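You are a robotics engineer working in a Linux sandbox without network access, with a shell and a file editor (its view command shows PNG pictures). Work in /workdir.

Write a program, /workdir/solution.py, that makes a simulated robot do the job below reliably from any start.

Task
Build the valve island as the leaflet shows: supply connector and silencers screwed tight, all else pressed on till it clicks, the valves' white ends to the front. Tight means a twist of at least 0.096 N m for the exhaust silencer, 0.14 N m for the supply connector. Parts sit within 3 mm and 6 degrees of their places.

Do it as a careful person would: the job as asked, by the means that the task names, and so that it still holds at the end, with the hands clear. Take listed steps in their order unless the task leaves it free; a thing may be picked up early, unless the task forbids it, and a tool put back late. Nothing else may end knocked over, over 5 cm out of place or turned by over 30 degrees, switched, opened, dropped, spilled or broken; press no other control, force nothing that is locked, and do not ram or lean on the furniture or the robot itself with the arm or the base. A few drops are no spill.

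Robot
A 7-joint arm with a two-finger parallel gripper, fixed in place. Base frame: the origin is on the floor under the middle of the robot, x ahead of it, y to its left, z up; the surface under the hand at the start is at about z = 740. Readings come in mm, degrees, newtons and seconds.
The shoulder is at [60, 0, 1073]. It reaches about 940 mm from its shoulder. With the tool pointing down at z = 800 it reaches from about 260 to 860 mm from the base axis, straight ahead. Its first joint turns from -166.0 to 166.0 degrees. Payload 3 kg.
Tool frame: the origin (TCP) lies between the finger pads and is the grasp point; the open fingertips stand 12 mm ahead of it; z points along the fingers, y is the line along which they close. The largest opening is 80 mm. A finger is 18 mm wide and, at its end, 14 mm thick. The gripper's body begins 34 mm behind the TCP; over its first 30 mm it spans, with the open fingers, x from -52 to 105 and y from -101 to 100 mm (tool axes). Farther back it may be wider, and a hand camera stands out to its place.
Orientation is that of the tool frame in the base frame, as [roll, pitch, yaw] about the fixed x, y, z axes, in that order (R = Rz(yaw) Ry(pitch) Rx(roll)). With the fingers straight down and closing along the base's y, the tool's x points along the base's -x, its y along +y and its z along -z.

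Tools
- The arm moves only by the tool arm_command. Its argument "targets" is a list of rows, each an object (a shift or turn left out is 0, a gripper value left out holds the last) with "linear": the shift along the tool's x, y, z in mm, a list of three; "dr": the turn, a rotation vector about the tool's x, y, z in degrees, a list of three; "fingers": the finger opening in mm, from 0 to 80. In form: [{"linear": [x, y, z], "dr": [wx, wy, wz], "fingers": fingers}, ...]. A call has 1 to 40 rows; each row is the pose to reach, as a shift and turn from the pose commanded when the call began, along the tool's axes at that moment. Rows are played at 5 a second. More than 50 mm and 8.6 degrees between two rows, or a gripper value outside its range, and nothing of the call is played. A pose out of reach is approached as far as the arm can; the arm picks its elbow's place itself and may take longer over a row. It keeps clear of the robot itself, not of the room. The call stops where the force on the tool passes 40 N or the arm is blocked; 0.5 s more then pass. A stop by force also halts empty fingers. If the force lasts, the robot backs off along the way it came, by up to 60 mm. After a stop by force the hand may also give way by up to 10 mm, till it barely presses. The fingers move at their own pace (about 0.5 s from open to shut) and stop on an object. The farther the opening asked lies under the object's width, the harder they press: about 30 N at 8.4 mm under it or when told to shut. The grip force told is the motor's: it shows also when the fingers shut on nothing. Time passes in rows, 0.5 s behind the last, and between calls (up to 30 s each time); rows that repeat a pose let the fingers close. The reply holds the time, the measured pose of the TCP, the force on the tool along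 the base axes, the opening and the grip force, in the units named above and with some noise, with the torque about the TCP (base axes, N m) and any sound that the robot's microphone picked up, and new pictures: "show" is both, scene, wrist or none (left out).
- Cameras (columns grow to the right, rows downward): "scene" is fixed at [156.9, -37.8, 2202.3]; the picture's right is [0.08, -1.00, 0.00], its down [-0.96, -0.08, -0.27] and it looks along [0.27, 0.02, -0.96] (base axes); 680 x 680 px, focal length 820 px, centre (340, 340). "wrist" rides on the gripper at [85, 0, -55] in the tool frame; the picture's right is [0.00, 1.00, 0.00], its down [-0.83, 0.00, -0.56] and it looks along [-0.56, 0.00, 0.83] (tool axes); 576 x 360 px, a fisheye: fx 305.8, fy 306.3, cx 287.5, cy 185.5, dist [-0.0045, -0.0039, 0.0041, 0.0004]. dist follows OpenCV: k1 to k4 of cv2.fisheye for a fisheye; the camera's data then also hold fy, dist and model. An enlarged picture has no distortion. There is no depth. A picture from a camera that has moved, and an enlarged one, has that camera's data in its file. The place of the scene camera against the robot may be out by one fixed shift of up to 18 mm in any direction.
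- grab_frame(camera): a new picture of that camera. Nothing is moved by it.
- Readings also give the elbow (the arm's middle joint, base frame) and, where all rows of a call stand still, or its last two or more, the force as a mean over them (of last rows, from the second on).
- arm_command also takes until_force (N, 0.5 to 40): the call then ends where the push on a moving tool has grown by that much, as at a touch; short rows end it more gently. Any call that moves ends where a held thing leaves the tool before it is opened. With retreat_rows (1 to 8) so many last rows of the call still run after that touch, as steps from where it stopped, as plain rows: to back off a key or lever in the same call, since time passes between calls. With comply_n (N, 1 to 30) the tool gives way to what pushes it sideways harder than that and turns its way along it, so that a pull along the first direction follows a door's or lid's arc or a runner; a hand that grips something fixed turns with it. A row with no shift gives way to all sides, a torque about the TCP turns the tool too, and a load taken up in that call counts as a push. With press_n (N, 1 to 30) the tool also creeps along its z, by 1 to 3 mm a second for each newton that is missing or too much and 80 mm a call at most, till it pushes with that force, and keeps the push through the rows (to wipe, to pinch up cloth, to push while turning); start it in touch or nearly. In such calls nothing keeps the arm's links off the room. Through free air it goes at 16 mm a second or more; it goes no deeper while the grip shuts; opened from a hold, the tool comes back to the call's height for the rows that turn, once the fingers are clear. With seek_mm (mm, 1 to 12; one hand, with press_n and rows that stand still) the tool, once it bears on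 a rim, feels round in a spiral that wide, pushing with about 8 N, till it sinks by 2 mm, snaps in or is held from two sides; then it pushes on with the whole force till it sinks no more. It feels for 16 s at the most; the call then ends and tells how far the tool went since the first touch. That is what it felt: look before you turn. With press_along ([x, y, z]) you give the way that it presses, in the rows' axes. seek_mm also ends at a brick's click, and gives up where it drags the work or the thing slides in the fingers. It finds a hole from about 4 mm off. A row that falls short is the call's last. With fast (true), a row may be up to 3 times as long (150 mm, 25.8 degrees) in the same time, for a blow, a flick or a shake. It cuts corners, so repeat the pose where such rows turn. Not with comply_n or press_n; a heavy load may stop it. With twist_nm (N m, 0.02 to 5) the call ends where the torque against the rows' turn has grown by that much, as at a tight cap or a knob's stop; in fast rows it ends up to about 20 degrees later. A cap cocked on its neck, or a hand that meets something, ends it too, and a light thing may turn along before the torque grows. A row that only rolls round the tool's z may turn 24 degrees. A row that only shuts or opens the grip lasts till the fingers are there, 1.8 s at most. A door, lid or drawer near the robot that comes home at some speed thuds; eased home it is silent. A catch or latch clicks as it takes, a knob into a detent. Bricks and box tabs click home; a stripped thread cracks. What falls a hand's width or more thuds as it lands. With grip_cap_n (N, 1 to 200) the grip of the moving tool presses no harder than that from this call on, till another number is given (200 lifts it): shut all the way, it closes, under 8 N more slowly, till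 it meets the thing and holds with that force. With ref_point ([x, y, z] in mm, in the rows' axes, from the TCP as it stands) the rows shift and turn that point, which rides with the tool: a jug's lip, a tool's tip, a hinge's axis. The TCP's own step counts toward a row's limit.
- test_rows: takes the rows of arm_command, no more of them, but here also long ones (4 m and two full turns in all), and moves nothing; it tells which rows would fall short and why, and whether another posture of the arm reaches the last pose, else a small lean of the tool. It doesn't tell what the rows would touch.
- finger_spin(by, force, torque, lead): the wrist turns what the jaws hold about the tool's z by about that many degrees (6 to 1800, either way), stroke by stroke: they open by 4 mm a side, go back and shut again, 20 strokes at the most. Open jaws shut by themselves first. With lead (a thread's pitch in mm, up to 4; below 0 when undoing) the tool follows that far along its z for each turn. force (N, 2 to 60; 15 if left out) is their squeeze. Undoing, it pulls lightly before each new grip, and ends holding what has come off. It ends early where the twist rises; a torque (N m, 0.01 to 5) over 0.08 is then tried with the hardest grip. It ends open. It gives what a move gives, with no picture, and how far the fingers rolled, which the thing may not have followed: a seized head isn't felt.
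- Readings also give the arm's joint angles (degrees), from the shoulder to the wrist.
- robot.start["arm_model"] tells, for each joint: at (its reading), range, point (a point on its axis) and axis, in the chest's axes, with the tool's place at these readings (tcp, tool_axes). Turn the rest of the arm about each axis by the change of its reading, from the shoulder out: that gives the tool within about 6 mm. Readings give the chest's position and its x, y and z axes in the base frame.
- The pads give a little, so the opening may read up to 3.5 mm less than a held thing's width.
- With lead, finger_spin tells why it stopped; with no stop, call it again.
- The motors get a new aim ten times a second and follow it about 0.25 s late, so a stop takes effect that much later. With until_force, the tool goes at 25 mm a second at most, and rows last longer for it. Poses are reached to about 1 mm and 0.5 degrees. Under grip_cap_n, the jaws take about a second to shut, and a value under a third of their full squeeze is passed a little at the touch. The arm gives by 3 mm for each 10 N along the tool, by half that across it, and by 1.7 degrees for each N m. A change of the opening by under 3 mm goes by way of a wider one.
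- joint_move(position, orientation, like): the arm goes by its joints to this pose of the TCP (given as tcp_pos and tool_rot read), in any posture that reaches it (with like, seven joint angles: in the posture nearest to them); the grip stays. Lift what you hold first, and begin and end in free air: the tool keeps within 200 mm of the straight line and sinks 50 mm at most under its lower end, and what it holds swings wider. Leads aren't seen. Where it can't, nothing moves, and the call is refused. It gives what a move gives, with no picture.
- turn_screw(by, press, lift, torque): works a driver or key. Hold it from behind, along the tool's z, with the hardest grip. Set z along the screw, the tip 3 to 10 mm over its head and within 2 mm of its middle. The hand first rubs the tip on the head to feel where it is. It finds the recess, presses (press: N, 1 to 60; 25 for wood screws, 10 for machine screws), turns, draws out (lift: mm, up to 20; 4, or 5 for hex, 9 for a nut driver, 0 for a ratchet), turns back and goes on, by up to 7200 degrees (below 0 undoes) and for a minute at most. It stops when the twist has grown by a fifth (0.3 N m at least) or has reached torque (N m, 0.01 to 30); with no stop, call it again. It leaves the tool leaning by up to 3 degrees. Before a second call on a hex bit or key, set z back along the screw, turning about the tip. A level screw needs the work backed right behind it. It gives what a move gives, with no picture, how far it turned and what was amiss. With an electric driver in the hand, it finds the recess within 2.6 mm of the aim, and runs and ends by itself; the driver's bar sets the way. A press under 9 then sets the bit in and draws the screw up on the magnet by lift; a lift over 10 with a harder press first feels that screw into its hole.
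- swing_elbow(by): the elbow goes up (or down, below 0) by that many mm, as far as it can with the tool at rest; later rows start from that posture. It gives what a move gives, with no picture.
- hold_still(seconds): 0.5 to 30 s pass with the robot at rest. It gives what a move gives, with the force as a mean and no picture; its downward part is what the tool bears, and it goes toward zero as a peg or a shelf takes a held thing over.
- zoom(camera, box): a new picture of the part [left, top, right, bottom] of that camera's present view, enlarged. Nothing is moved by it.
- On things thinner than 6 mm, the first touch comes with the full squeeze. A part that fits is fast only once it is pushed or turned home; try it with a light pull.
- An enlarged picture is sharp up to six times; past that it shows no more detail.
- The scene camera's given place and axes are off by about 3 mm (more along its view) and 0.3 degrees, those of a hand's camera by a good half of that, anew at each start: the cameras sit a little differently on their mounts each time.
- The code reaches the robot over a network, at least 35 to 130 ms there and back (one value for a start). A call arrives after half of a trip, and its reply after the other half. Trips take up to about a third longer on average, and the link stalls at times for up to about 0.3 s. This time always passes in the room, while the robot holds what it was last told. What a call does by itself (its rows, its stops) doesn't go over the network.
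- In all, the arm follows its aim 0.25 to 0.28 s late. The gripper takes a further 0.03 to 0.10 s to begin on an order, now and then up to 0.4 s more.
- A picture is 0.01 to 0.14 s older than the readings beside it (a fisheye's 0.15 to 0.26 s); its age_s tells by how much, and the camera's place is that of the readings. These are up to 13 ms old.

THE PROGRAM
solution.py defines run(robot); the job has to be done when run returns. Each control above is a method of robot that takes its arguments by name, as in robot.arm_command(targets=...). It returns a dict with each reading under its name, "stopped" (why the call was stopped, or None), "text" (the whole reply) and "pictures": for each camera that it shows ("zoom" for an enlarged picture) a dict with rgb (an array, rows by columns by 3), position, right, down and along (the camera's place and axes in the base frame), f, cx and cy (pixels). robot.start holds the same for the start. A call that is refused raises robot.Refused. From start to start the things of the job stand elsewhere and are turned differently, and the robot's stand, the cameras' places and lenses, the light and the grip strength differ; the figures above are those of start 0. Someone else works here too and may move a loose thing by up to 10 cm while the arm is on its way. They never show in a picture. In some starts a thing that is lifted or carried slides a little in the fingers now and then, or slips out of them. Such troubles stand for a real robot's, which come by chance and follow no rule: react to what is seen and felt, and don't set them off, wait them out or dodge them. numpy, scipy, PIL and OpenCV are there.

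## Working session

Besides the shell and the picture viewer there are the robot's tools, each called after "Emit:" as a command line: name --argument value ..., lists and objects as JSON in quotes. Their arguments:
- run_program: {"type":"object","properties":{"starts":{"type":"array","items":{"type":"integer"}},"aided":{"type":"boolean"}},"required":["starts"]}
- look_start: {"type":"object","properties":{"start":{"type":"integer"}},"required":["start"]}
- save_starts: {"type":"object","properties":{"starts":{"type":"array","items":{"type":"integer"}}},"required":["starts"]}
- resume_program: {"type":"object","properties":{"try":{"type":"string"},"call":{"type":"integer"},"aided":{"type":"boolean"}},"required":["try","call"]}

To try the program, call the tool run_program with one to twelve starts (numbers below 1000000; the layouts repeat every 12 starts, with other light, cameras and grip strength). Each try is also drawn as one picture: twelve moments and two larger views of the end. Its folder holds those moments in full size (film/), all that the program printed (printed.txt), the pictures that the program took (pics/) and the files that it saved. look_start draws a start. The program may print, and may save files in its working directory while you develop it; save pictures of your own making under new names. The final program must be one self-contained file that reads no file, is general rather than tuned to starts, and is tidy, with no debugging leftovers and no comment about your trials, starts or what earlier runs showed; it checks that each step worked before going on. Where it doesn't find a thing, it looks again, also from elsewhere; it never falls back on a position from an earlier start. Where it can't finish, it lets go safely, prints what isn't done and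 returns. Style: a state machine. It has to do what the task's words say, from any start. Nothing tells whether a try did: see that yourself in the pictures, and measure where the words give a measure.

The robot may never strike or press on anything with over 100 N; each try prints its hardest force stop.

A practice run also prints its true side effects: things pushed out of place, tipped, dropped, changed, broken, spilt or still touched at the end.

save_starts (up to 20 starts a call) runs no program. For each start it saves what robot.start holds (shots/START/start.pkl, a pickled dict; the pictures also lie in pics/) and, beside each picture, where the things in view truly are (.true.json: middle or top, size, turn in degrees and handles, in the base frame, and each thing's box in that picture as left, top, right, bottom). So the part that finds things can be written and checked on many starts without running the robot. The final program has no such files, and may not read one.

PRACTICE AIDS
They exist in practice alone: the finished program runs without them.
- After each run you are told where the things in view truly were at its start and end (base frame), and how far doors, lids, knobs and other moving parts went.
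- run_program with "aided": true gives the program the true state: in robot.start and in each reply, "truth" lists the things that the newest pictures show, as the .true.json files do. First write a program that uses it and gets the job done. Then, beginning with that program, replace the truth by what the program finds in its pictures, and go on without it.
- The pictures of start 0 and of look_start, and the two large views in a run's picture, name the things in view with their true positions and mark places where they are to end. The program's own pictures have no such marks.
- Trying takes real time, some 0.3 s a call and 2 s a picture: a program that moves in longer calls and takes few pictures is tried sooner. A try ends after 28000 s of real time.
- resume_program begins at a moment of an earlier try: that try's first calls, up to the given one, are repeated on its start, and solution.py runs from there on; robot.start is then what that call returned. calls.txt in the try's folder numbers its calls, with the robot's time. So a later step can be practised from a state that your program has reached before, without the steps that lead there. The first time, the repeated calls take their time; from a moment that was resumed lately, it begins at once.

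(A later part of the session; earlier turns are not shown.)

```bash
cd /workdir; cat > dev/lg.sh <<'E'
# usage: lg.sh run from to
awk -v a=$2 -v b=$3 '$1+0>=a && $1+0<=b' runs/$1/printed.txt | grep -v '^ *$' | sed 's/stopped in row/row/; s/the force on the tool changed by as much as was aske*d*/touch/; s/, /,/g; s/  */ /g; s/ -> /->/' | uniq -f1 | cut -c1-${4:-230}
E
sh dev/lg.sh 010_start24 0 800 | grep -v "pick->carry\|carry->\|confirm->next" | head -130
```

```text
 1 find_manifold->survey (0.0s #1) 
 19 survey->calibrate (0.9s #9) 
 43 > arm_ {'until_force': 3} | row 12: touch | | p [580.8,86.3,782.1] F [0.2,-0.4,1.6] T [0.01,-0.01,0.01] gap 0.2 
 45 > arm_ {'press_n': 3} | | | p [580.8,86.3,782.1] F [-1.1,0.5,2.5] T [-0.01,0.05,0.0] gap 0.2 
 47 calibrate->take_stock (1.6s #14) M [585.94,-10.15,769.27] -0.03 mount [-0.23,1.44,-1.95]
 47 take_stock->next_step (6.1s #14) doub0.89 doub0.79 sing0.88 sing0.94 blan0.97 exha0.88 exha0.78 sole0.76 sole0.91 sole0.89 sole1.05 supp0.69 hose0.72 hose0.67 hose0.73 hose0.68 n=16
 47 next_step->examine (0.0s #14) === supply connector the supply port try 1
 59 examine->choose_grip (0.5s #16) [26.1,-475.6,-10.0] tilt 0 s0.65 err[0.8,-0.8,-0.7] dyaw 0.0 tilt 0.0/0 loose 16
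 59 choose_grip->pick (0.2s #16) cost 1.3 seated True w 23 open 39.0 rel 33 at [0.0,0.0,29.0] lean 0 roll 9/18 reach 655/456
 67 feel_hold->(0.1s #18) held c[-0.24,-0.01,8.81] r[-0.0,-0.4,-0.0] s1.00 pre [-0.53,-0.27,8.81] free held c[0.14,-0.03,8.62] r[-0.0,-0.3,0.0] s0.77 gap 25.9 F [0.0,-0.1,0.2] err[-0.3,-0.2,-0.9] dyaw 0.0 tilt 0.1/0
 74 check_hold->(0.1s #19) seen held c[0.15,-0.02,8.65] r[-0.1,-0.3,0.1] s0.79 err[0.5,0.4,-0.3] dyaw 0.0 tilt 0.0/0
 80 line_up->True (0.0s #19) off [-0.33,-1.16,12.51] rot [0.0,-0.0,0.3] F [-0.2,0.5,0.0] gap 25.9
 82 > arm_ {'until_force': 5} | row 8: touch | | p [585.8,111.8,793.5] F [0.3,-0.5,0.0] T [0.01,0.0,-0.02] gap 25.9 
 82 sink->(0.0s #19) off [-0.03,0.04,5.41] rot [0.0,-0.0,-0.2] F [0.3,-0.5,0.0] gap 25.9
 110 > fing {'by': 360,'force': 15,'torque': 0.2,'lead': 1.5} | | | p [585.7,111.8,792.5] F [0.6,-0.6,0.4] T [-0.02,0.0,-0.03] gap 41.4 360.0 
 140 > fing {'by': 360,'force': 15,'torque': 0.2,'lead': 1.5} | | | p [585.9,111.9,791.7] F [0.1,-0.3,0.1] T [0.02,-0.02,0.0] gap 41.4 360.0 
 170 > fing {'by': 360,'force': 15,'torque': 0.2,'lead': 1.5} | | | p [586.1,112.1,791.2] F [-0.1,0.0,0.8] T [0.02,0.01,0.01] gap 41.4 360.0 
 200 > fing {'by': 360,'force': 15,'torque': 0.2,'lead': 1.5} | | | p [585.5,111.8,789.7] F [-0.8,-0.5,-0.4] T [0.0,-0.02,0.05] gap 41.0 360.0 
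 214 > fing {'by': 360,'force': 15,'torque': 0.2,'lead': 1.5} | the twist at the wrist rose to the torque asked for | | p [585.6,111.9,789.5] F [-0.1,0.8,-0.1] T [0.02,0.01,0.03] gap 38.3 11.0 
 216 screw->confirm (0.1s #19) 
 217 seen_seated->(0.0s #20) [-0.2,0.1,0.1] s0.75 err[-0.1,-0.1,-0.6] dyaw 0.0 tilt 0.2/0
 217 next_step->examine (0.0s #20) === exhaust silencer the rear exhaust port try 1
 223 examine->choose_grip (0.5s #22) [-30.3,-210.4,1.2] tilt 0 s0.79 err[0.5,0.5,-0.5] dyaw 0.0 tilt 0.0/0 loose 15
 223 choose_grip->pick (0.7s #22) cost 0.1 seated True w 18 open 34.0 rel 28 at [0.0,0.0,34.0] lean 0 roll 15/13 reach 462/489
 231 feel_hold->(0.1s #24) held c[-0.53,-0.01,11.13] r[0.0,-0.4,0.0] s1.00 pre [-0.23,0.22,11.14] free held c[-0.21,-0.05,10.65] r[0.1,-0.1,0.0] s0.68 gap 17.0 F [0.0,-0.2,-0.2] err[0.8,0.2,-1.8] dyaw 0.0 tilt 0.3/0
 234 check_hold->(0.1s #25) seen held c[-0.19,-0.03,10.69] r[0.0,0.7,0.1] s0.71 err[0.3,-0.2,-1.5] dyaw 0.0 tilt 0.4/0
 240 line_up->True (0.0s #25) off [-0.09,-0.41,10.99] rot [-0.1,-0.1,-0.1] F [0.8,-0.4,-1.1] gap 17.0
 242 > arm_ {'until_force': 5} | row 8: touch | | p [615.9,-132.0,797.6] F [0.8,0.5,0.9] T [-0.03,0.02,0.01] gap 17.0 
 242 sink->(0.0s #25) off [0.51,0.32,3.69] rot [0.3,-0.1,0.0] F [0.8,0.5,0.9] gap 17.0
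 270 > fing {'by': 360,'force': 15,'torque': 0.14,'lead': 1.5} | | | p [615.6,-131.9,796.7] F [-0.1,0.0,0.7] T [-0.01,0.01,-0.01] gap 28.5 360.0 
 298 > fing {'by': 360,'force': 15,'torque': 0.14,'lead': 1.5} | | | p [615.6,-132.1,795.8] F [-0.3,-0.3,-0.5] T [-0.04,-0.02,0.02] gap 28.5 360.0 
 328 > fing {'by': 360,'force': 15,'torque': 0.14,'lead': 1.5} | | | p [615.7,-132.0,794.9] F [-0.3,-0.8,-0.8] T [0.01,-0.04,-0.01] gap 28.5 360.0 
 363 > fing {'by': 360,'force': 15,'torque': 0.14,'lead': 1.5} | the twist at the wrist rose to the torque asked for | | p [615.7,-132.1,793.9] F [0.7,-0.1,-0.2] T [0.0,0.01,0.01] gap 28.1 330.0 
 366 screw->confirm (0.1s #25) 
 367 seen_seated->(0.0s #26) [0.1,0.3,-0.3] s0.79 err[-0.1,0.1,-1.5] dyaw 0.0 tilt 0.1/0
 367 next_step->examine (0.0s #26) === exhaust silencer the front exhaust port try 1
 373 examine->choose_grip (0.5s #28) [-9.9,-266.6,1.6] tilt 0 s0.78 err[-0.1,0.3,-0.2] dyaw 0.0 tilt 0.0/0 loose 14
 373 choose_grip->pick (0.6s #28) cost 0.1 seated True w 18 open 34.0 rel 28 at [0.0,0.0,34.0] lean 0 roll 20/15 reach 504/433
 382 feel_hold->(0.2s #30) held c[-0.37,-0.01,11.65] r[0.0,0.2,0.0] s1.00 pre [0.05,0.2,11.66] free held c[-0.35,-0.02,11.54] r[-0.0,0.2,0.0] s0.67 gap 17.0 F [-0.2,0.1,-0.0] err[0.3,-0.1,-1.3] dyaw 0.0 tilt 0.1/0
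 386 check_hold->(0.1s #31) seen held c[-0.32,-0.07,11.59] r[0.1,0.8,0.1] s0.68 err[0.3,-0.1,-1.2] dyaw 0.0 tilt 0.3/0
 391 line_up->True (0.0s #31) off [0.73,0.17,11.38] rot [-0.1,-0.0,0.1] F [-0.5,0.0,-0.1] gap 16.8
 393 > arm_ {'until_force': 5} | row 8: touch | | p [557.6,-132.1,798.5] F [-0.1,0.0,1.1] T [0.0,0.02,-0.02] gap 16.8 
 393 sink->(0.0s #31) off [0.13,-0.03,4.08] rot [-0.1,-0.0,0.1] F [-0.1,0.0,1.1] gap 16.8
 422 > fing {'by': 360,'force': 15,'torque': 0.14,'lead': 1.5} | | | p [558.1,-132.1,798.2] F [0.2,0.3,-0.5] T [-0.03,0.01,0.03] gap 28.7 360.0 
 450 > fing {'by': 360,'force': 15,'torque': 0.14,'lead': 1.5} | | | p [557.5,-132.1,797.3] F [-0.4,0.2,-0.2] T [0.02,-0.03,-0.02] gap 28.3 360.0 
 478 > fing {'by': 360,'force': 15,'torque': 0.14,'lead': 1.5} | | | p [557.8,-131.9,796.1] F [-0.5,0.1,-0.3] T [0.0,-0.01,-0.02] gap 28.3 360.0 
 514 > fing {'by': 360,'force': 15,'torque': 0.14,'lead': 1.5} | the twist at the wrist rose to the torque asked for | | p [557.4,-132.3,795.7] F [0.7,-0.3,0.2] T [0.0,0.04,0.0] gap 28.4 330.0 
 516 screw->confirm (0.1s #31) 
 518 seen_seated->(0.0s #32) [0.2,0.4,-0.1] s0.78 err[0.0,0.3,-1.3] dyaw 0.0 tilt 0.1/0
 518 next_step->examine (0.0s #32) === blanking cover station 3 try 1
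 524 examine->choose_grip (0.3s #34) [50.7,510.9,-21.0] tilt 0 s0.85 err[1.9,-0.2,-0.7] dyaw 0.2 tilt 0.0/0 loose 13
 524 choose_grip->pick (0.1s #34) cost 1.8 seated True w 18 open 34.0 rel 28 at [0.0,0.0,20.0] lean 0 roll -52/1 reach 684/445
 534 feel_hold->(0.1s #36) held c[0.79,0.04,10.84] r[-0.0,-0.1,0.1] s1.00 pre [-0.05,0.35,10.83] free held c[0.61,0.05,11.26] r[0.1,0.3,0.1] s1.00 gap 17.4 F [-0.0,0.1,0.4] err[0.7,0.3,-0.2] dyaw 0.5 tilt 0.4/0
 541 check_hold->(0.1s #37) seen held c[1.24,0.14,10.79] r[0.1,0.6,0.3] s0.78 err[0.0,0.3,-0.0] dyaw 0.0 tilt 0.4/1
 547 line_up->True (0.0s #37) off [0.32,-0.41,7.78] rot [-0.3,-0.2,0.1] F [-0.1,-0.3,-0.7] gap 17.4
 549 > arm_ {'until_force': 12} | row 10: touch | snap | p [587.3,-10.1,789.6] F [0.8,-0.3,1.4] T [0.03,0.0,-0.01] gap 17.4 
 549 sink->(0.0s #37) off [0.58,0.17,0.49] rot [0.2,-0.1,-0.4] F [0.8,-0.3,1.4] gap 17.4
 552 press->confirm (0.0s #37) 
 553 seen_seated->(0.0s #38) [0.5,-0.0,0.0] s0.98 err[0.5,-0.2,-0.7] dyaw 0.4 tilt 0.4/0
 553 next_step->examine (0.0s #38) === single valve station 2 try 1
 558 examine->choose_grip (0.4s #40) [-16.7,266.1,-8.6] tilt 0 s1.01 err[0.4,-0.0,-0.3] dyaw -0.1 tilt 0.0/0 loose 12
 558 choose_grip->pick (0.1s #40) cost 1.1 seated True w 48 open 64.0 rel 58 at [0.0,0.0,27.0] lean 0 roll 63/87 reach 491/444
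 566 feel_hold->(0.2s #42) held c[0.24,0.01,11.88] r[0.0,0.1,-0.0] s1.00 pre [-0.1,-0.09,11.87] free held c[-1.16,-0.21,12.76] r[0.2,4.2,-0.0] s0.85 gap 47.6 F [-0.3,0.0,0.2] err[-0.6,-0.3,-0.3] dyaw -0.1 tilt 0.2/0
 571 check_hold->(0.2s #43) seen held c[-1.18,-0.24,12.82] r[0.2,4.3,-0.0] s0.83 err[0.1,-0.6,-0.4] dyaw 0.0 tilt 0.1/0
 576 line_up->True (0.0s #43) off [0.44,0.33,7.34] rot [0.4,-0.4,0.1] F [-0.6,0.3,0.0] gap 47.6
 579 > arm_ {'until_force': 12} | row 10: touch | snap | p [585.9,23.9,797.6] F [0.7,-0.4,-1.6] T [0.06,0.05,0.03] gap 47.6 
 579 sink->(0.0s #43) off [-0.11,-0.17,0.44] rot [-0.0,0.1,0.1] F [0.7,-0.4,-1.6] gap 47.6
 582 press->confirm (0.0s #43) 
 582 seen_seated->(0.0s #44) [0.2,0.9,-0.4] s0.81 err[0.2,0.9,-1.2] dyaw 0.4 tilt 0.4/0
 582 next_step->examine (0.0s #44) === single valve station 4 try 1
 588 examine->choose_grip (0.3s #46) [-17.8,391.5,-7.5] tilt 0 s0.90 err[-0.7,-0.6,0.8] dyaw 0.1 tilt 0.0/0 loose 11
 588 choose_grip->pick (0.1s #46) cost 1.4 seated True w 48 open 64.0 rel 58 at [0.0,0.0,27.0] lean 0 roll 53/-85 reach 555/445
 596 feel_hold->(0.2s #48) held c[1.3,0.01,10.8] r[-0.0,0.1,0.0] s1.00 pre [0.56,-0.45,10.79] free held c[-3.34,0.01,6.01] r[-0.0,-32.3,0.0] s0.28 gap 47.6 F [-0.0,0.2,0.2] err[-0.1,-1.4,0.3] dyaw -0.1 tilt 0.3/0
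 605 check_hold->(0.2s #49) seen held c[-1.63,0.14,12.61] r[-0.2,4.3,0.0] s0.87 SLID err[0.4,5.1,-2.3] dyaw -0.0 tilt 37.0/0
 610 line_up->True (0.0s #49) off [0.44,-0.5,7.8] rot [-0.1,-0.1,-0.2] F [0.8,0.4,-1.6] gap 47.6
 613 sink->(0.0s #49) off [0.45,-2.06,-1.58] rot [-0.4,-0.1,0.0] F [0.2,-3.8,5.3] gap 47.6
 623 > arm_ {'press_n': 18,'seek_mm': 3} | | | p [581.2,-48.4,796.9] F [1.0,-1.4,7.4] T [-0.1,0.08,0.03] gap 47.6 ,1246.8]
joints allow a turn about the tool's z of: [50.0,-350.0]
the tool went since the first touch: [-5.0,-6.7,-0.6]
chest position: [-0.0,0.0,1073.0]
chest axes: [[1.0,0.0,0.0001],[0.0,1.0,0.0],[-0.0001,0.0,1.0]]
 623 feel_in->(0.0s #49) off [-4.54,-8.55,-2.29] rot [-0.2,-0.1,0.0] F [-0.6,-1.8,7.5] gap 47.6
 623 press->let_go (0.0s #49) 
 626 let_go->carry (0.1s #49) 
 630 check_hold->(0.2s #50) seen held c[-1.12,0.23,12.27] r[-0.2,3.8,-0.2] s0.72 err[-0.4,2.1,-4.7] dyaw -0.0 tilt 0.2/37
 636 > arm_ {'until_force': 3} | row 10: touch | | p [405.6,-365.1,767.2] F [0.1,1.1,-0.4] T [0.02,-0.02,0.0] gap 47.6 
 636 sink->(0.0s #50) off [0.01,0.56,-1.98] rot [-0.4,-0.1,0.0] F [0.1,1.1,-0.4] gap 47.6
 638 set_down->examine (0.0s #50) 
 643 examine->choose_grip (1.9s #52) [-180.2,-355.2,-21.0] tilt 90 s0.92 err[-0.4,-0.2,-0.7] dyaw -171.0 tilt 90.0/90 loose 11
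 643 choose_grip->pick (0.7s #52) cost 9.6 seated False w 48 open 64.0 rel 64.0 at [-0.0,-12.0,31.0] lean 60 roll -47/-30 reach 376/634
 655 feel_hold->(0.3s #54) held c[-7.14,0.0,18.16] r[-0.0,0.1,0.0] s1.00 pre [-6.47,-0.32,17.75] free held c[-9.51,-0.06,22.07] r[-0.2,5.4,0.1] s0.76 gap 47.3 F [0.1,-0.2,0.3] err[-0.0,-0.0,-0.5] dyaw 87.6 tilt 89.9/90
 661 > arm_ {} | row 15: the arm was blocked (hand on something outside); th | | p [331.4,-414.6,859.6] F [-0.8,0.0,-0.2] T [-0.02,0.01,-0.01] gap 47.3 
 665 > arm_ {} | | thud,thud | p [330.7,-414.6,899.6] F [0.3,0.0,0.0] T [0.01,-0.03,0.0] gap 64.0 
 666 let_go->search (0.1s #54) 
 672 search->next_step (4.6s #56) 
 672 next_step->examine (0.0s #56) === single valve station 4 try 3
 683 examine->choose_grip (1.9s #58) [-238.8,-560.0,-21.1] tilt 90 s0.91 err[-0.2,-0.1,-0.8] dyaw 169.5 tilt 90.0/90 loose 11
 683 choose_grip->pick (1.3s #58) cost 10.3 seated False w 48 open 64.0 rel 64.0 at [0.0,12.0,31.0] lean 60 roll 95/76 reach 582/529
 687 > arm_ {} | row 3: the force on the tool passed its limit at 40 N (the | | p [347.9,-574.8,869.3] F [0.7,0.4,0.1] T [-0.03,0.01,0.0] gap 63.8 
 687 pick->let_go (0.0s #58) 
 690 let_go->next_step (0.0s #58) 
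 690 next_step->examine (0.0s #58) === single valve station 4 try 4
 695 examine->choose_grip (1.8s #60) [-238.6,-559.9,-21.0] tilt 90 s0.95 err[0.1,0.0,-0.7] dyaw 168.9 tilt 90.0/90 loose 11
 695 choose_grip->pick (1.1s #60) cost 10.3 seated False w 48 open 64.0 rel 64.0 at [0.0,12.0,31.0] lean 60 roll 95/76 reach 581/529
 699 > arm_ {} | row 5: the force on the tool passed its limit at 42 N (the | | p [342.0,-570.3,869.9] F [-0.9,1.3,-0.1] T [-0.2,0.02,-0.19] gap 63.9 
 699 pick->let_go (0.0s #60) 
 702 let_go->next_step (0.0s #60) 
 702 next_step->examine (0.0s #60) === single valve station 4 try 5
 705 > arm_ {} | row 5: the force on the tool passed its limit at 55 N (the | | p [343.7,-568.6,870.3] F [-0.2,0.5,-0.7] T [0.01,-0.01,0.03] gap 80.3 
 705 examine->choose_grip (1.7s #62) [-237.6,-561.1,-21.0] tilt 90 s0.80 err[1.1,-1.1,-0.7] dyaw 169.9 tilt 90.0/90 loose 11
 705 choose_grip->pick (1.1s #62) cost 10.0 seated False w 48 open 64.0 rel 64.0 at [-0.0,-12.0,31.0] lean 60 roll -87/-30 reach 569/634
 718 feel_hold->(0.2s #64) held c[-7.93,0.01,17.52] r[-0.0,0.4,0.0] s1.00 pre [-7.52,-0.06,17.3] free held c[-8.78,0.01,21.78] r[-0.2,10.8,0.2] s0.72 gap 47.3 F [0.3,-0.0,-0.1] err[-0.4,-0.3,-0.4] dyaw -166.2 tilt 89.9/90
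 723 > arm_ {} | row 16: the arm was blocked; the commanded pose is now the | | p [334.2,-489.9,855.0] F [0.5,-0.5,-0.4] T [-0.01,-0.02,0.05] gap 47.3 
 724 > arm_ {'until_force': 15} | row 2: the arm was blocked (hand on something outside); the | | p [334.5,-489.5,856.3] F [-0.8,-0.2,-0.9] T [-0.03,0.0,-0.03] gap 47.3 
 726 > arm_ {} | | thud | p [334.6,-489.4,856.4] F [-0.3,1.0,-0.2] T [-0.05,-0.02,0.02] gap 64.3 
 727 > arm_ {} | row 3: the arm was blocked; the commanded pose is now the m | | p [337.0,-490.1,863.1] F [0.7,-0.3,0.1] T [0.01,0.0,-0.02] gap 64.3 
 727 let_go->search (0.1s #64) 
 732 search->next_step (1.3s #66) 
 732 next_step->survey (0.0s #66) === single valve station 4 try 8
 756 survey->take_stock (0.8s #76) 
 756 take_stock->next_step (5.9s #76) doub0.97 doub0.98 sole0.69 sole0.80 sole0.66 sole1.03 hose0.66 hose0.64 hose0.67 hose0.60 n=10
 756 next_step->survey (0.0s #76) === single valve station 4 try 11
 785 survey->take_stock (0.8s #86) 
 785 take_stock->next_step (6.1s #86) doub0.88 doub0.92 sole0.52 sole1.02 sole1.00 sole0.81 sole0.49 sole0.99 hose0.66 hose0.59 hose0.63 hose0.62 n=12
 785 next_step->survey (0.0s #86) === single valve station 4 try 14
heard: snap
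hardest press of base,trunk or arm so far: 48 N
stops so far: 7,the hardest at 55 N
row 2: it sank and bears again,or is held from two sides; the commanded pose is now the measured one
heard: snap
```

```bash
cd /workdir; sh dev/lg.sh 010_start24 786 1400 200 | grep -v "pick->carry\|carry->\|confirm->next\|press->conf\|short: \|line_up->True\|touch | snap" | head -75; tail -n 3 runs/010_start24/calls.txt | cut -c1-300
```

```text
 811 survey->take_stock (0.7s #94) 
 811 take_stock->next_step (5.7s #94) doub0.91 doub0.80 sole0.87 sole0.72 sole0.85 sole1.03 hose0.70 hose0.61 hose0.66 hose0.67 n=10
 811 next_step->examine (0.0s #94) === double valve station 1 try 1
 824 examine->choose_grip (0.6s #96) [-18.1,308.2,-4.2] tilt 0 s0.91 err[-1.0,0.1,1.1] dyaw 0.2 tilt 0.0/0 loose 10
 824 choose_grip->pick (0.3s #96) cost 1.6 seated True w 48 open 64.0 rel 58 at [0.0,0.0,32.0] lean 0 roll 60/-96 reach 509/446
 833 feel_hold->(0.2s #98) held c[2.06,0.05,12.77] r[-0.0,-0.1,0.0] s1.00 pre [1.52,-1.02,12.76] free held c[0.65,0.02,14.56] r[0.6,2.1,0.1] s0.78 gap 47.5 F [0.0,0.1,0.2] err[-0.5,-0.5,0.9] dyaw 0.2 
 841 check_hold->(0.3s #99) seen held c[0.25,0.08,14.9] r[0.7,2.7,0.1] s0.82 err[-0.3,0.6,0.8] dyaw -0.0 tilt 0.1/1
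 850 sink->(0.0s #99) off [0.21,0.53,1.56] rot [-0.0,-0.4,0.0] F [-0.3,0.3,2.0] gap 47.5
 854 seen_seated->(0.0s #100) [0.3,-0.7,-0.6] s0.86 err[0.3,-1.1,-1.3] dyaw -0.2 tilt 0.7/0
 854 next_step->examine (0.0s #100) === double valve station 5 try 1
 862 examine->choose_grip (0.5s #102) [-16.9,350.1,-6.0] tilt 0 s1.01 err[0.2,-0.0,-0.7] dyaw 0.2 tilt 0.0/0 loose 9
 862 choose_grip->pick (0.2s #102) cost 0.7 seated True w 18 open 34.0 rel 28 at [0.0,0.0,32.0] lean 0 roll -34/8 reach 532/448
 871 feel_hold->(0.3s #104) held c[-0.13,-0.09,12.3] r[0.1,0.1,-0.1] s1.00 pre [0.42,-0.34,12.31] free held c[-0.33,-0.11,11.96] r[0.2,0.2,-0.1] s0.79 gap 17.8 F [0.1,-0.2,-0.0] err[0.8,-0.6,-1.2] dya
 877 check_hold->(0.3s #105) seen held c[0.21,-0.05,11.77] r[0.1,0.5,0.1] s0.62 err[0.5,-0.4,-1.2] dyaw -0.2 tilt 0.0/0
 885 sink->(0.0s #105) off [0.84,0.34,-0.58] rot [0.1,-0.2,-0.3] F [2.2,0.2,-3.4] gap 17.8
 889 seen_seated->(0.0s #106) [1.0,0.1,-0.2] s0.96 err[1.0,-0.1,-0.9] dyaw -0.4 tilt 0.1/0
 889 next_step->examine (0.0s #106) === solenoid coil station 1 try 1
 894 examine->choose_grip (0.9s #108) [-71.6,105.5,-13.0] tilt 0 s0.85 err[0.4,-0.6,-0.7] dyaw 0.7 tilt 0.0/0 loose 8
 894 choose_grip->pick (2.4s #108) cost 11.1 seated False w 24 open 55.87122646268279 rel 55.87122646268279 at [2.0,4.0,32.0] lean 0 roll 171/18 reach 384/419
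 908 feel_hold->(0.0s #109) held c[4.0,-0.13,14.65] r[0.1,-0.0,0.4] s1.00 pre [4.0,-0.13,14.65] free gap 27.8 F [0.2,-0.0,-0.0] err[0.2,-0.4,-0.6] dyaw 0.3 tilt 0.0/0
 919 > arm_ {'until_force': 3} | row 7: touch | | p [408.3,353.7,771.2] F [0.2,0.4,0.0] T [-0.01,0.01,-0.02] gap 27.8 
 919 sink->(0.0s #109) off [0.58,0.16,0.27] rot [0.1,-0.0,0.3] F [0.2,0.4,0.0] gap 27.8
 922 set_down->examine (0.0s #109) 
 927 examine->choose_grip (0.3s #111) [-179.3,360.4,-13.0] tilt 0 s0.86 err[-0.2,0.3,-0.7] dyaw 1.1 tilt 0.0/0 loose 8
 927 choose_grip->pick (0.2s #111) cost 1.9 seated True w 18 open 34.0 rel 28 at [0.0,0.0,32.0] lean 0 roll -45/-6 reach 416/485
 936 feel_hold->(0.1s #113) held c[0.23,-0.04,14.9] r[0.0,-0.0,-0.0] s1.00 pre [0.28,-0.1,14.9] free held c[-0.06,-0.05,15.02] r[0.1,1.4,-0.0] s0.82 gap 17.3 F [0.1,-0.0,0.3] err[-0.1,0.1,-0.4] dyaw 1
 941 check_hold->(0.1s #114) seen held c[-0.3,0.03,15.16] r[0.0,3.0,0.0] s0.82 err[0.1,0.1,-0.6] dyaw 0.1 tilt 0.2/0
 950 > arm_ {'until_force': 12} | | snap | p [626.6,57.9,801.4] F [-2.0,0.7,9.1] T [-0.02,0.1,0.01] gap 17.1 
 950 sink->(0.0s #114) off [0.34,-0.03,0.22] rot [-0.1,0.1,0.0] F [-2.0,0.7,9.1] gap 17.1
 955 seen_seated->(0.0s #115) [0.7,0.1,0.1] s0.42 err[0.7,-0.1,-0.7] dyaw -0.0 tilt 0.1/0
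 955 next_step->examine (0.0s #115) === solenoid coil station 2 try 1
 959 examine->choose_grip (0.7s #117) [-102.1,-74.6,-13.0] tilt 0 s0.93 err[-0.2,-0.7,-0.7] dyaw -0.2 tilt 0.0/0 loose 7
 959 choose_grip->pick (0.2s #117) cost 14.0 seated True w 18 open 34.0 rel 21 at [0.0,0.0,38.0] lean 0 roll 100/-2 reach 355/482
 969 feel_hold->(0.2s #119) held c[0.06,0.01,21.62] r[-0.0,0.0,0.0] s1.00 pre [0.13,0.42,21.62] free held c[-2.62,-0.27,22.11] r[0.5,-2.3,-0.1] s0.74 gap 17.1 F [0.0,0.1,0.3] err[0.2,-0.7,-0.8] dyaw -
 974 check_hold->(0.2s #120) seen held c[-1.76,-0.27,21.69] r[0.7,0.5,-0.1] s0.81 SLID err[-2.0,0.3,-0.1] dyaw 0.4 tilt 2.7/1
 982 > arm_ {'until_force': 12} | row 8: touch | | p [626.4,23.4,813.5] F [-0.8,0.0,1.0] T [0.03,0.0,0.01] gap 16.8 
 982 sink->(0.0s #120) off [0.47,-0.46,6.13] rot [-0.2,0.2,-0.1] F [-0.8,0.0,1.0] gap 16.8
 986 > arm_ {'press_n': 18,'seek_mm': 3} | row 2: it sank and bears again,or is held from two sides; | snap | p [624.8,24.0,807.8] F [0.0,0.3,-0.5] T [0.0,-0.03,-0.03] gap 16.8 ],[0.0,0.0,1.0]]
 986 feel_in->(0.0s #120) off [-1.86,0.54,0.44] rot [0.4,1.3,-0.0] F [-0.4,1.6,7.5] gap 16.8
 989 > arm_ {} | | pop | p [624.9,24.0,807.8] F [0.0,0.0,0.6] T [-0.02,-0.01,-0.05] gap 21.1 
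 991 seen_seated->(0.0s #121) [0.8,0.1,0.2] s0.64 err[0.8,-0.0,-0.6] dyaw -0.1 tilt 0.2/0
 991 next_step->examine (0.0s #121) === solenoid coil station 4 try 1
 996 examine->choose_grip (0.5s #123) [-108.8,169.9,-13.0] tilt 0 s0.99 err[0.2,-0.2,-0.7] dyaw -0.2 tilt 0.0/0 loose 6
 996 choose_grip->pick (0.2s #123) cost 1.2 seated True w 24 open 40.0 rel 34 at [0.0,0.0,32.0] lean 0 roll -27/94 reach 371/484
 1005 feel_hold->(0.2s #125) held c[0.23,-0.02,14.82] r[0.0,-0.0,-0.0] s1.00 pre [0.54,0.35,14.82] free held c[1.38,-0.13,14.17] r[0.1,2.4,0.0] s0.69 gap 23.2 F [-0.1,0.1,0.2] err[0.5,0.3,-0.5] dyaw 0
 1010 check_hold->(0.2s #126) seen held c[-2.0,-0.08,16.97] r[0.0,6.3,-0.0] s0.88 SLID err[-0.4,3.6,-4.0] dyaw 0.0 tilt 4.4/0
 1018 > arm_ {'until_force': 12} | row 10: touch | | p [626.0,-48.5,807.7] F [-2.1,0.5,1.0] T [-0.01,-0.01,0.02] gap 23.2 
 1018 sink->(0.0s #126) off [0.03,-0.16,3.97] rot [-0.2,0.0,0.2] F [-2.1,0.5,1.0] gap 23.2
 1023 > arm_ {'press_n': 18,'seek_mm': 3} | row 2: it sank and bears again,or is held from two sides; | snap | p [626.0,-43.8,801.3] F [-0.2,2.1,0.4] T [-0.1,0.02,0.01] gap 23.2 ],[0.0,0.0,1.0]]
 1023 feel_in->(0.0s #126) off [-0.08,3.58,-2.54] rot [-1.8,0.2,0.1] F [-1.0,0.2,7.8] gap 23.2
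 1028 seen_seated->(0.0s #127) [0.0,0.5,0.0] s0.69 err[-0.1,0.4,-0.7] dyaw -0.0 tilt 0.1/0
 1028 next_step->examine (0.0s #127) === solenoid coil station 5 try 1
 1034 examine->choose_grip (0.4s #129) [204.2,365.4,-13.0] tilt 0 s1.05 err[0.3,0.1,-0.7] dyaw 0.1 tilt 0.0/0 loose 5
 1034 choose_grip->pick (0.2s #129) cost 13.8 seated True w 18 open 34.0 rel 21 at [0.0,0.0,32.0] lean 20 roll 4/8 reach 673/432
 1042 feel_hold->(0.2s #131) held c[4.5,0.02,14.11] r[-0.0,-0.2,0.0] s1.00 pre [4.68,-0.02,14.04] free held c[0.84,-0.05,23.53] r[0.1,42.6,0.0] s0.67 gap 17.2 F [0.2,0.0,0.1] err[0.5,0.2,-0.7] dyaw 0.
 1049 check_hold->(0.2s #132) seen held c[-1.08,-0.03,21.39] r[0.1,82.7,-0.0] s0.92 SLID err[7.8,0.2,4.0] dyaw -0.2 tilt 40.2/0
 1052 > arm_ {'until_force': 6} | row 9: touch | | p [616.1,-78.9,820.0] F [0.0,1.3,-1.3] T [-0.02,-0.02,-0.05] gap 17.2 
 1052 line_up->False (0.0s #132) off [1.2,-0.63,30.71] rot [0.1,4.1,0.1] F [0.0,1.3,-1.3] gap 17.2
 1052 press->let_go (0.0s #132) 
 1054 let_go->carry (0.1s #132) 
 1058 > arm_ {} | row 17: the force on the tool passed its limit at 40 N (the | | p [393.0,-370.5,798.9] F [-0.1,-0.5,-1.0] T [-0.02,0.03,0.03] gap 17.2 
 1064 let_go->search (0.1s #132) 
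 1072 search->next_step (2.0s #134) 
 1072 next_step->examine (0.0s #134) === solenoid coil station 5 try 2
 1080 examine->choose_grip (0.7s #136) [-321.3,-195.1,-18.0] tilt 90 s0.73 err[-0.5,-0.1,-0.7] dyaw -87.0 tilt 90.0/90 loose 5
 1080 choose_grip->pick (0.9s #136) cost 9.7 seated False w 18 open 34.0 rel 34.0 at [-12.0,0.0,32.0] lean 60 roll -24/76 reach 192/529
 1092 feel_hold->(0.1s #138) held c[-7.35,-0.01,18.42] r[0.0,-0.0,-0.0] s1.00 pre [-7.32,-0.29,18.41] free held c[-9.67,0.15,20.98] r[-0.4,3.8,0.0] s0.89 gap 17.1 F [0.3,0.2,0.3] err[-0.3,-0.1,-1.0] d
 1095 check_hold->(0.1s #139) seen held c[-8.94,0.11,20.42] r[-0.6,4.0,0.2] s1.00 SLID err[0.0,1.2,-1.0] dyaw -47.8 tilt 89.8/90
 1108 > arm_ {'until_force': 3} | row 6: the arm was blocked (forearm on something outside); | | p [416.5,-366.2,778.6] F [-0.3,-1.1,-0.4] T [0.0,0.0,-0.02] gap 17.1 
 1108 sink->(0.0s #139) off [0.52,-2.29,7.55] rot [-0.2,-0.5,-0.4] F [-0.3,-1.1,-0.4] gap 17.1
 1111 set_down->examine (0.0s #139) 
 1119 examine->choose_grip (0.3s #141) [-178.8,-361.8,-13.0] tilt 0 s0.97 err[-0.1,0.1,-0.7] dyaw -0.2 tilt 0.0/0 loose 5
 1119 choose_grip->pick (0.2s #141) cost 9.2 seated True w 18 open 34.0 rel 21 at [0.0,0.0,32.0] lean 0 roll 76/8 reach 431/488
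 1127 feel_hold->(0.2s #143) held c[-0.66,-0.03,14.55] r[0.0,-0.1,-0.0] s1.00 pre [-0.38,0.77,14.55] free held c[-1.11,-0.07,14.31] r[0.1,-0.4,-0.0] s0.69 gap 17.2 F [-0.2,-0.0,-0.1] err[0.7,0.5,-0.9]
 1133 check_hold->(0.2s #144) seen held c[-1.32,0.02,14.4] r[-0.1,0.6,0.1] s0.83 err[1.0,-0.4,-0.9] dyaw -0.1 tilt 0.3/0
1914 1381.0 s test_rows
1915 1383.9 s arm_command
1916 1383.9 s zoom
```

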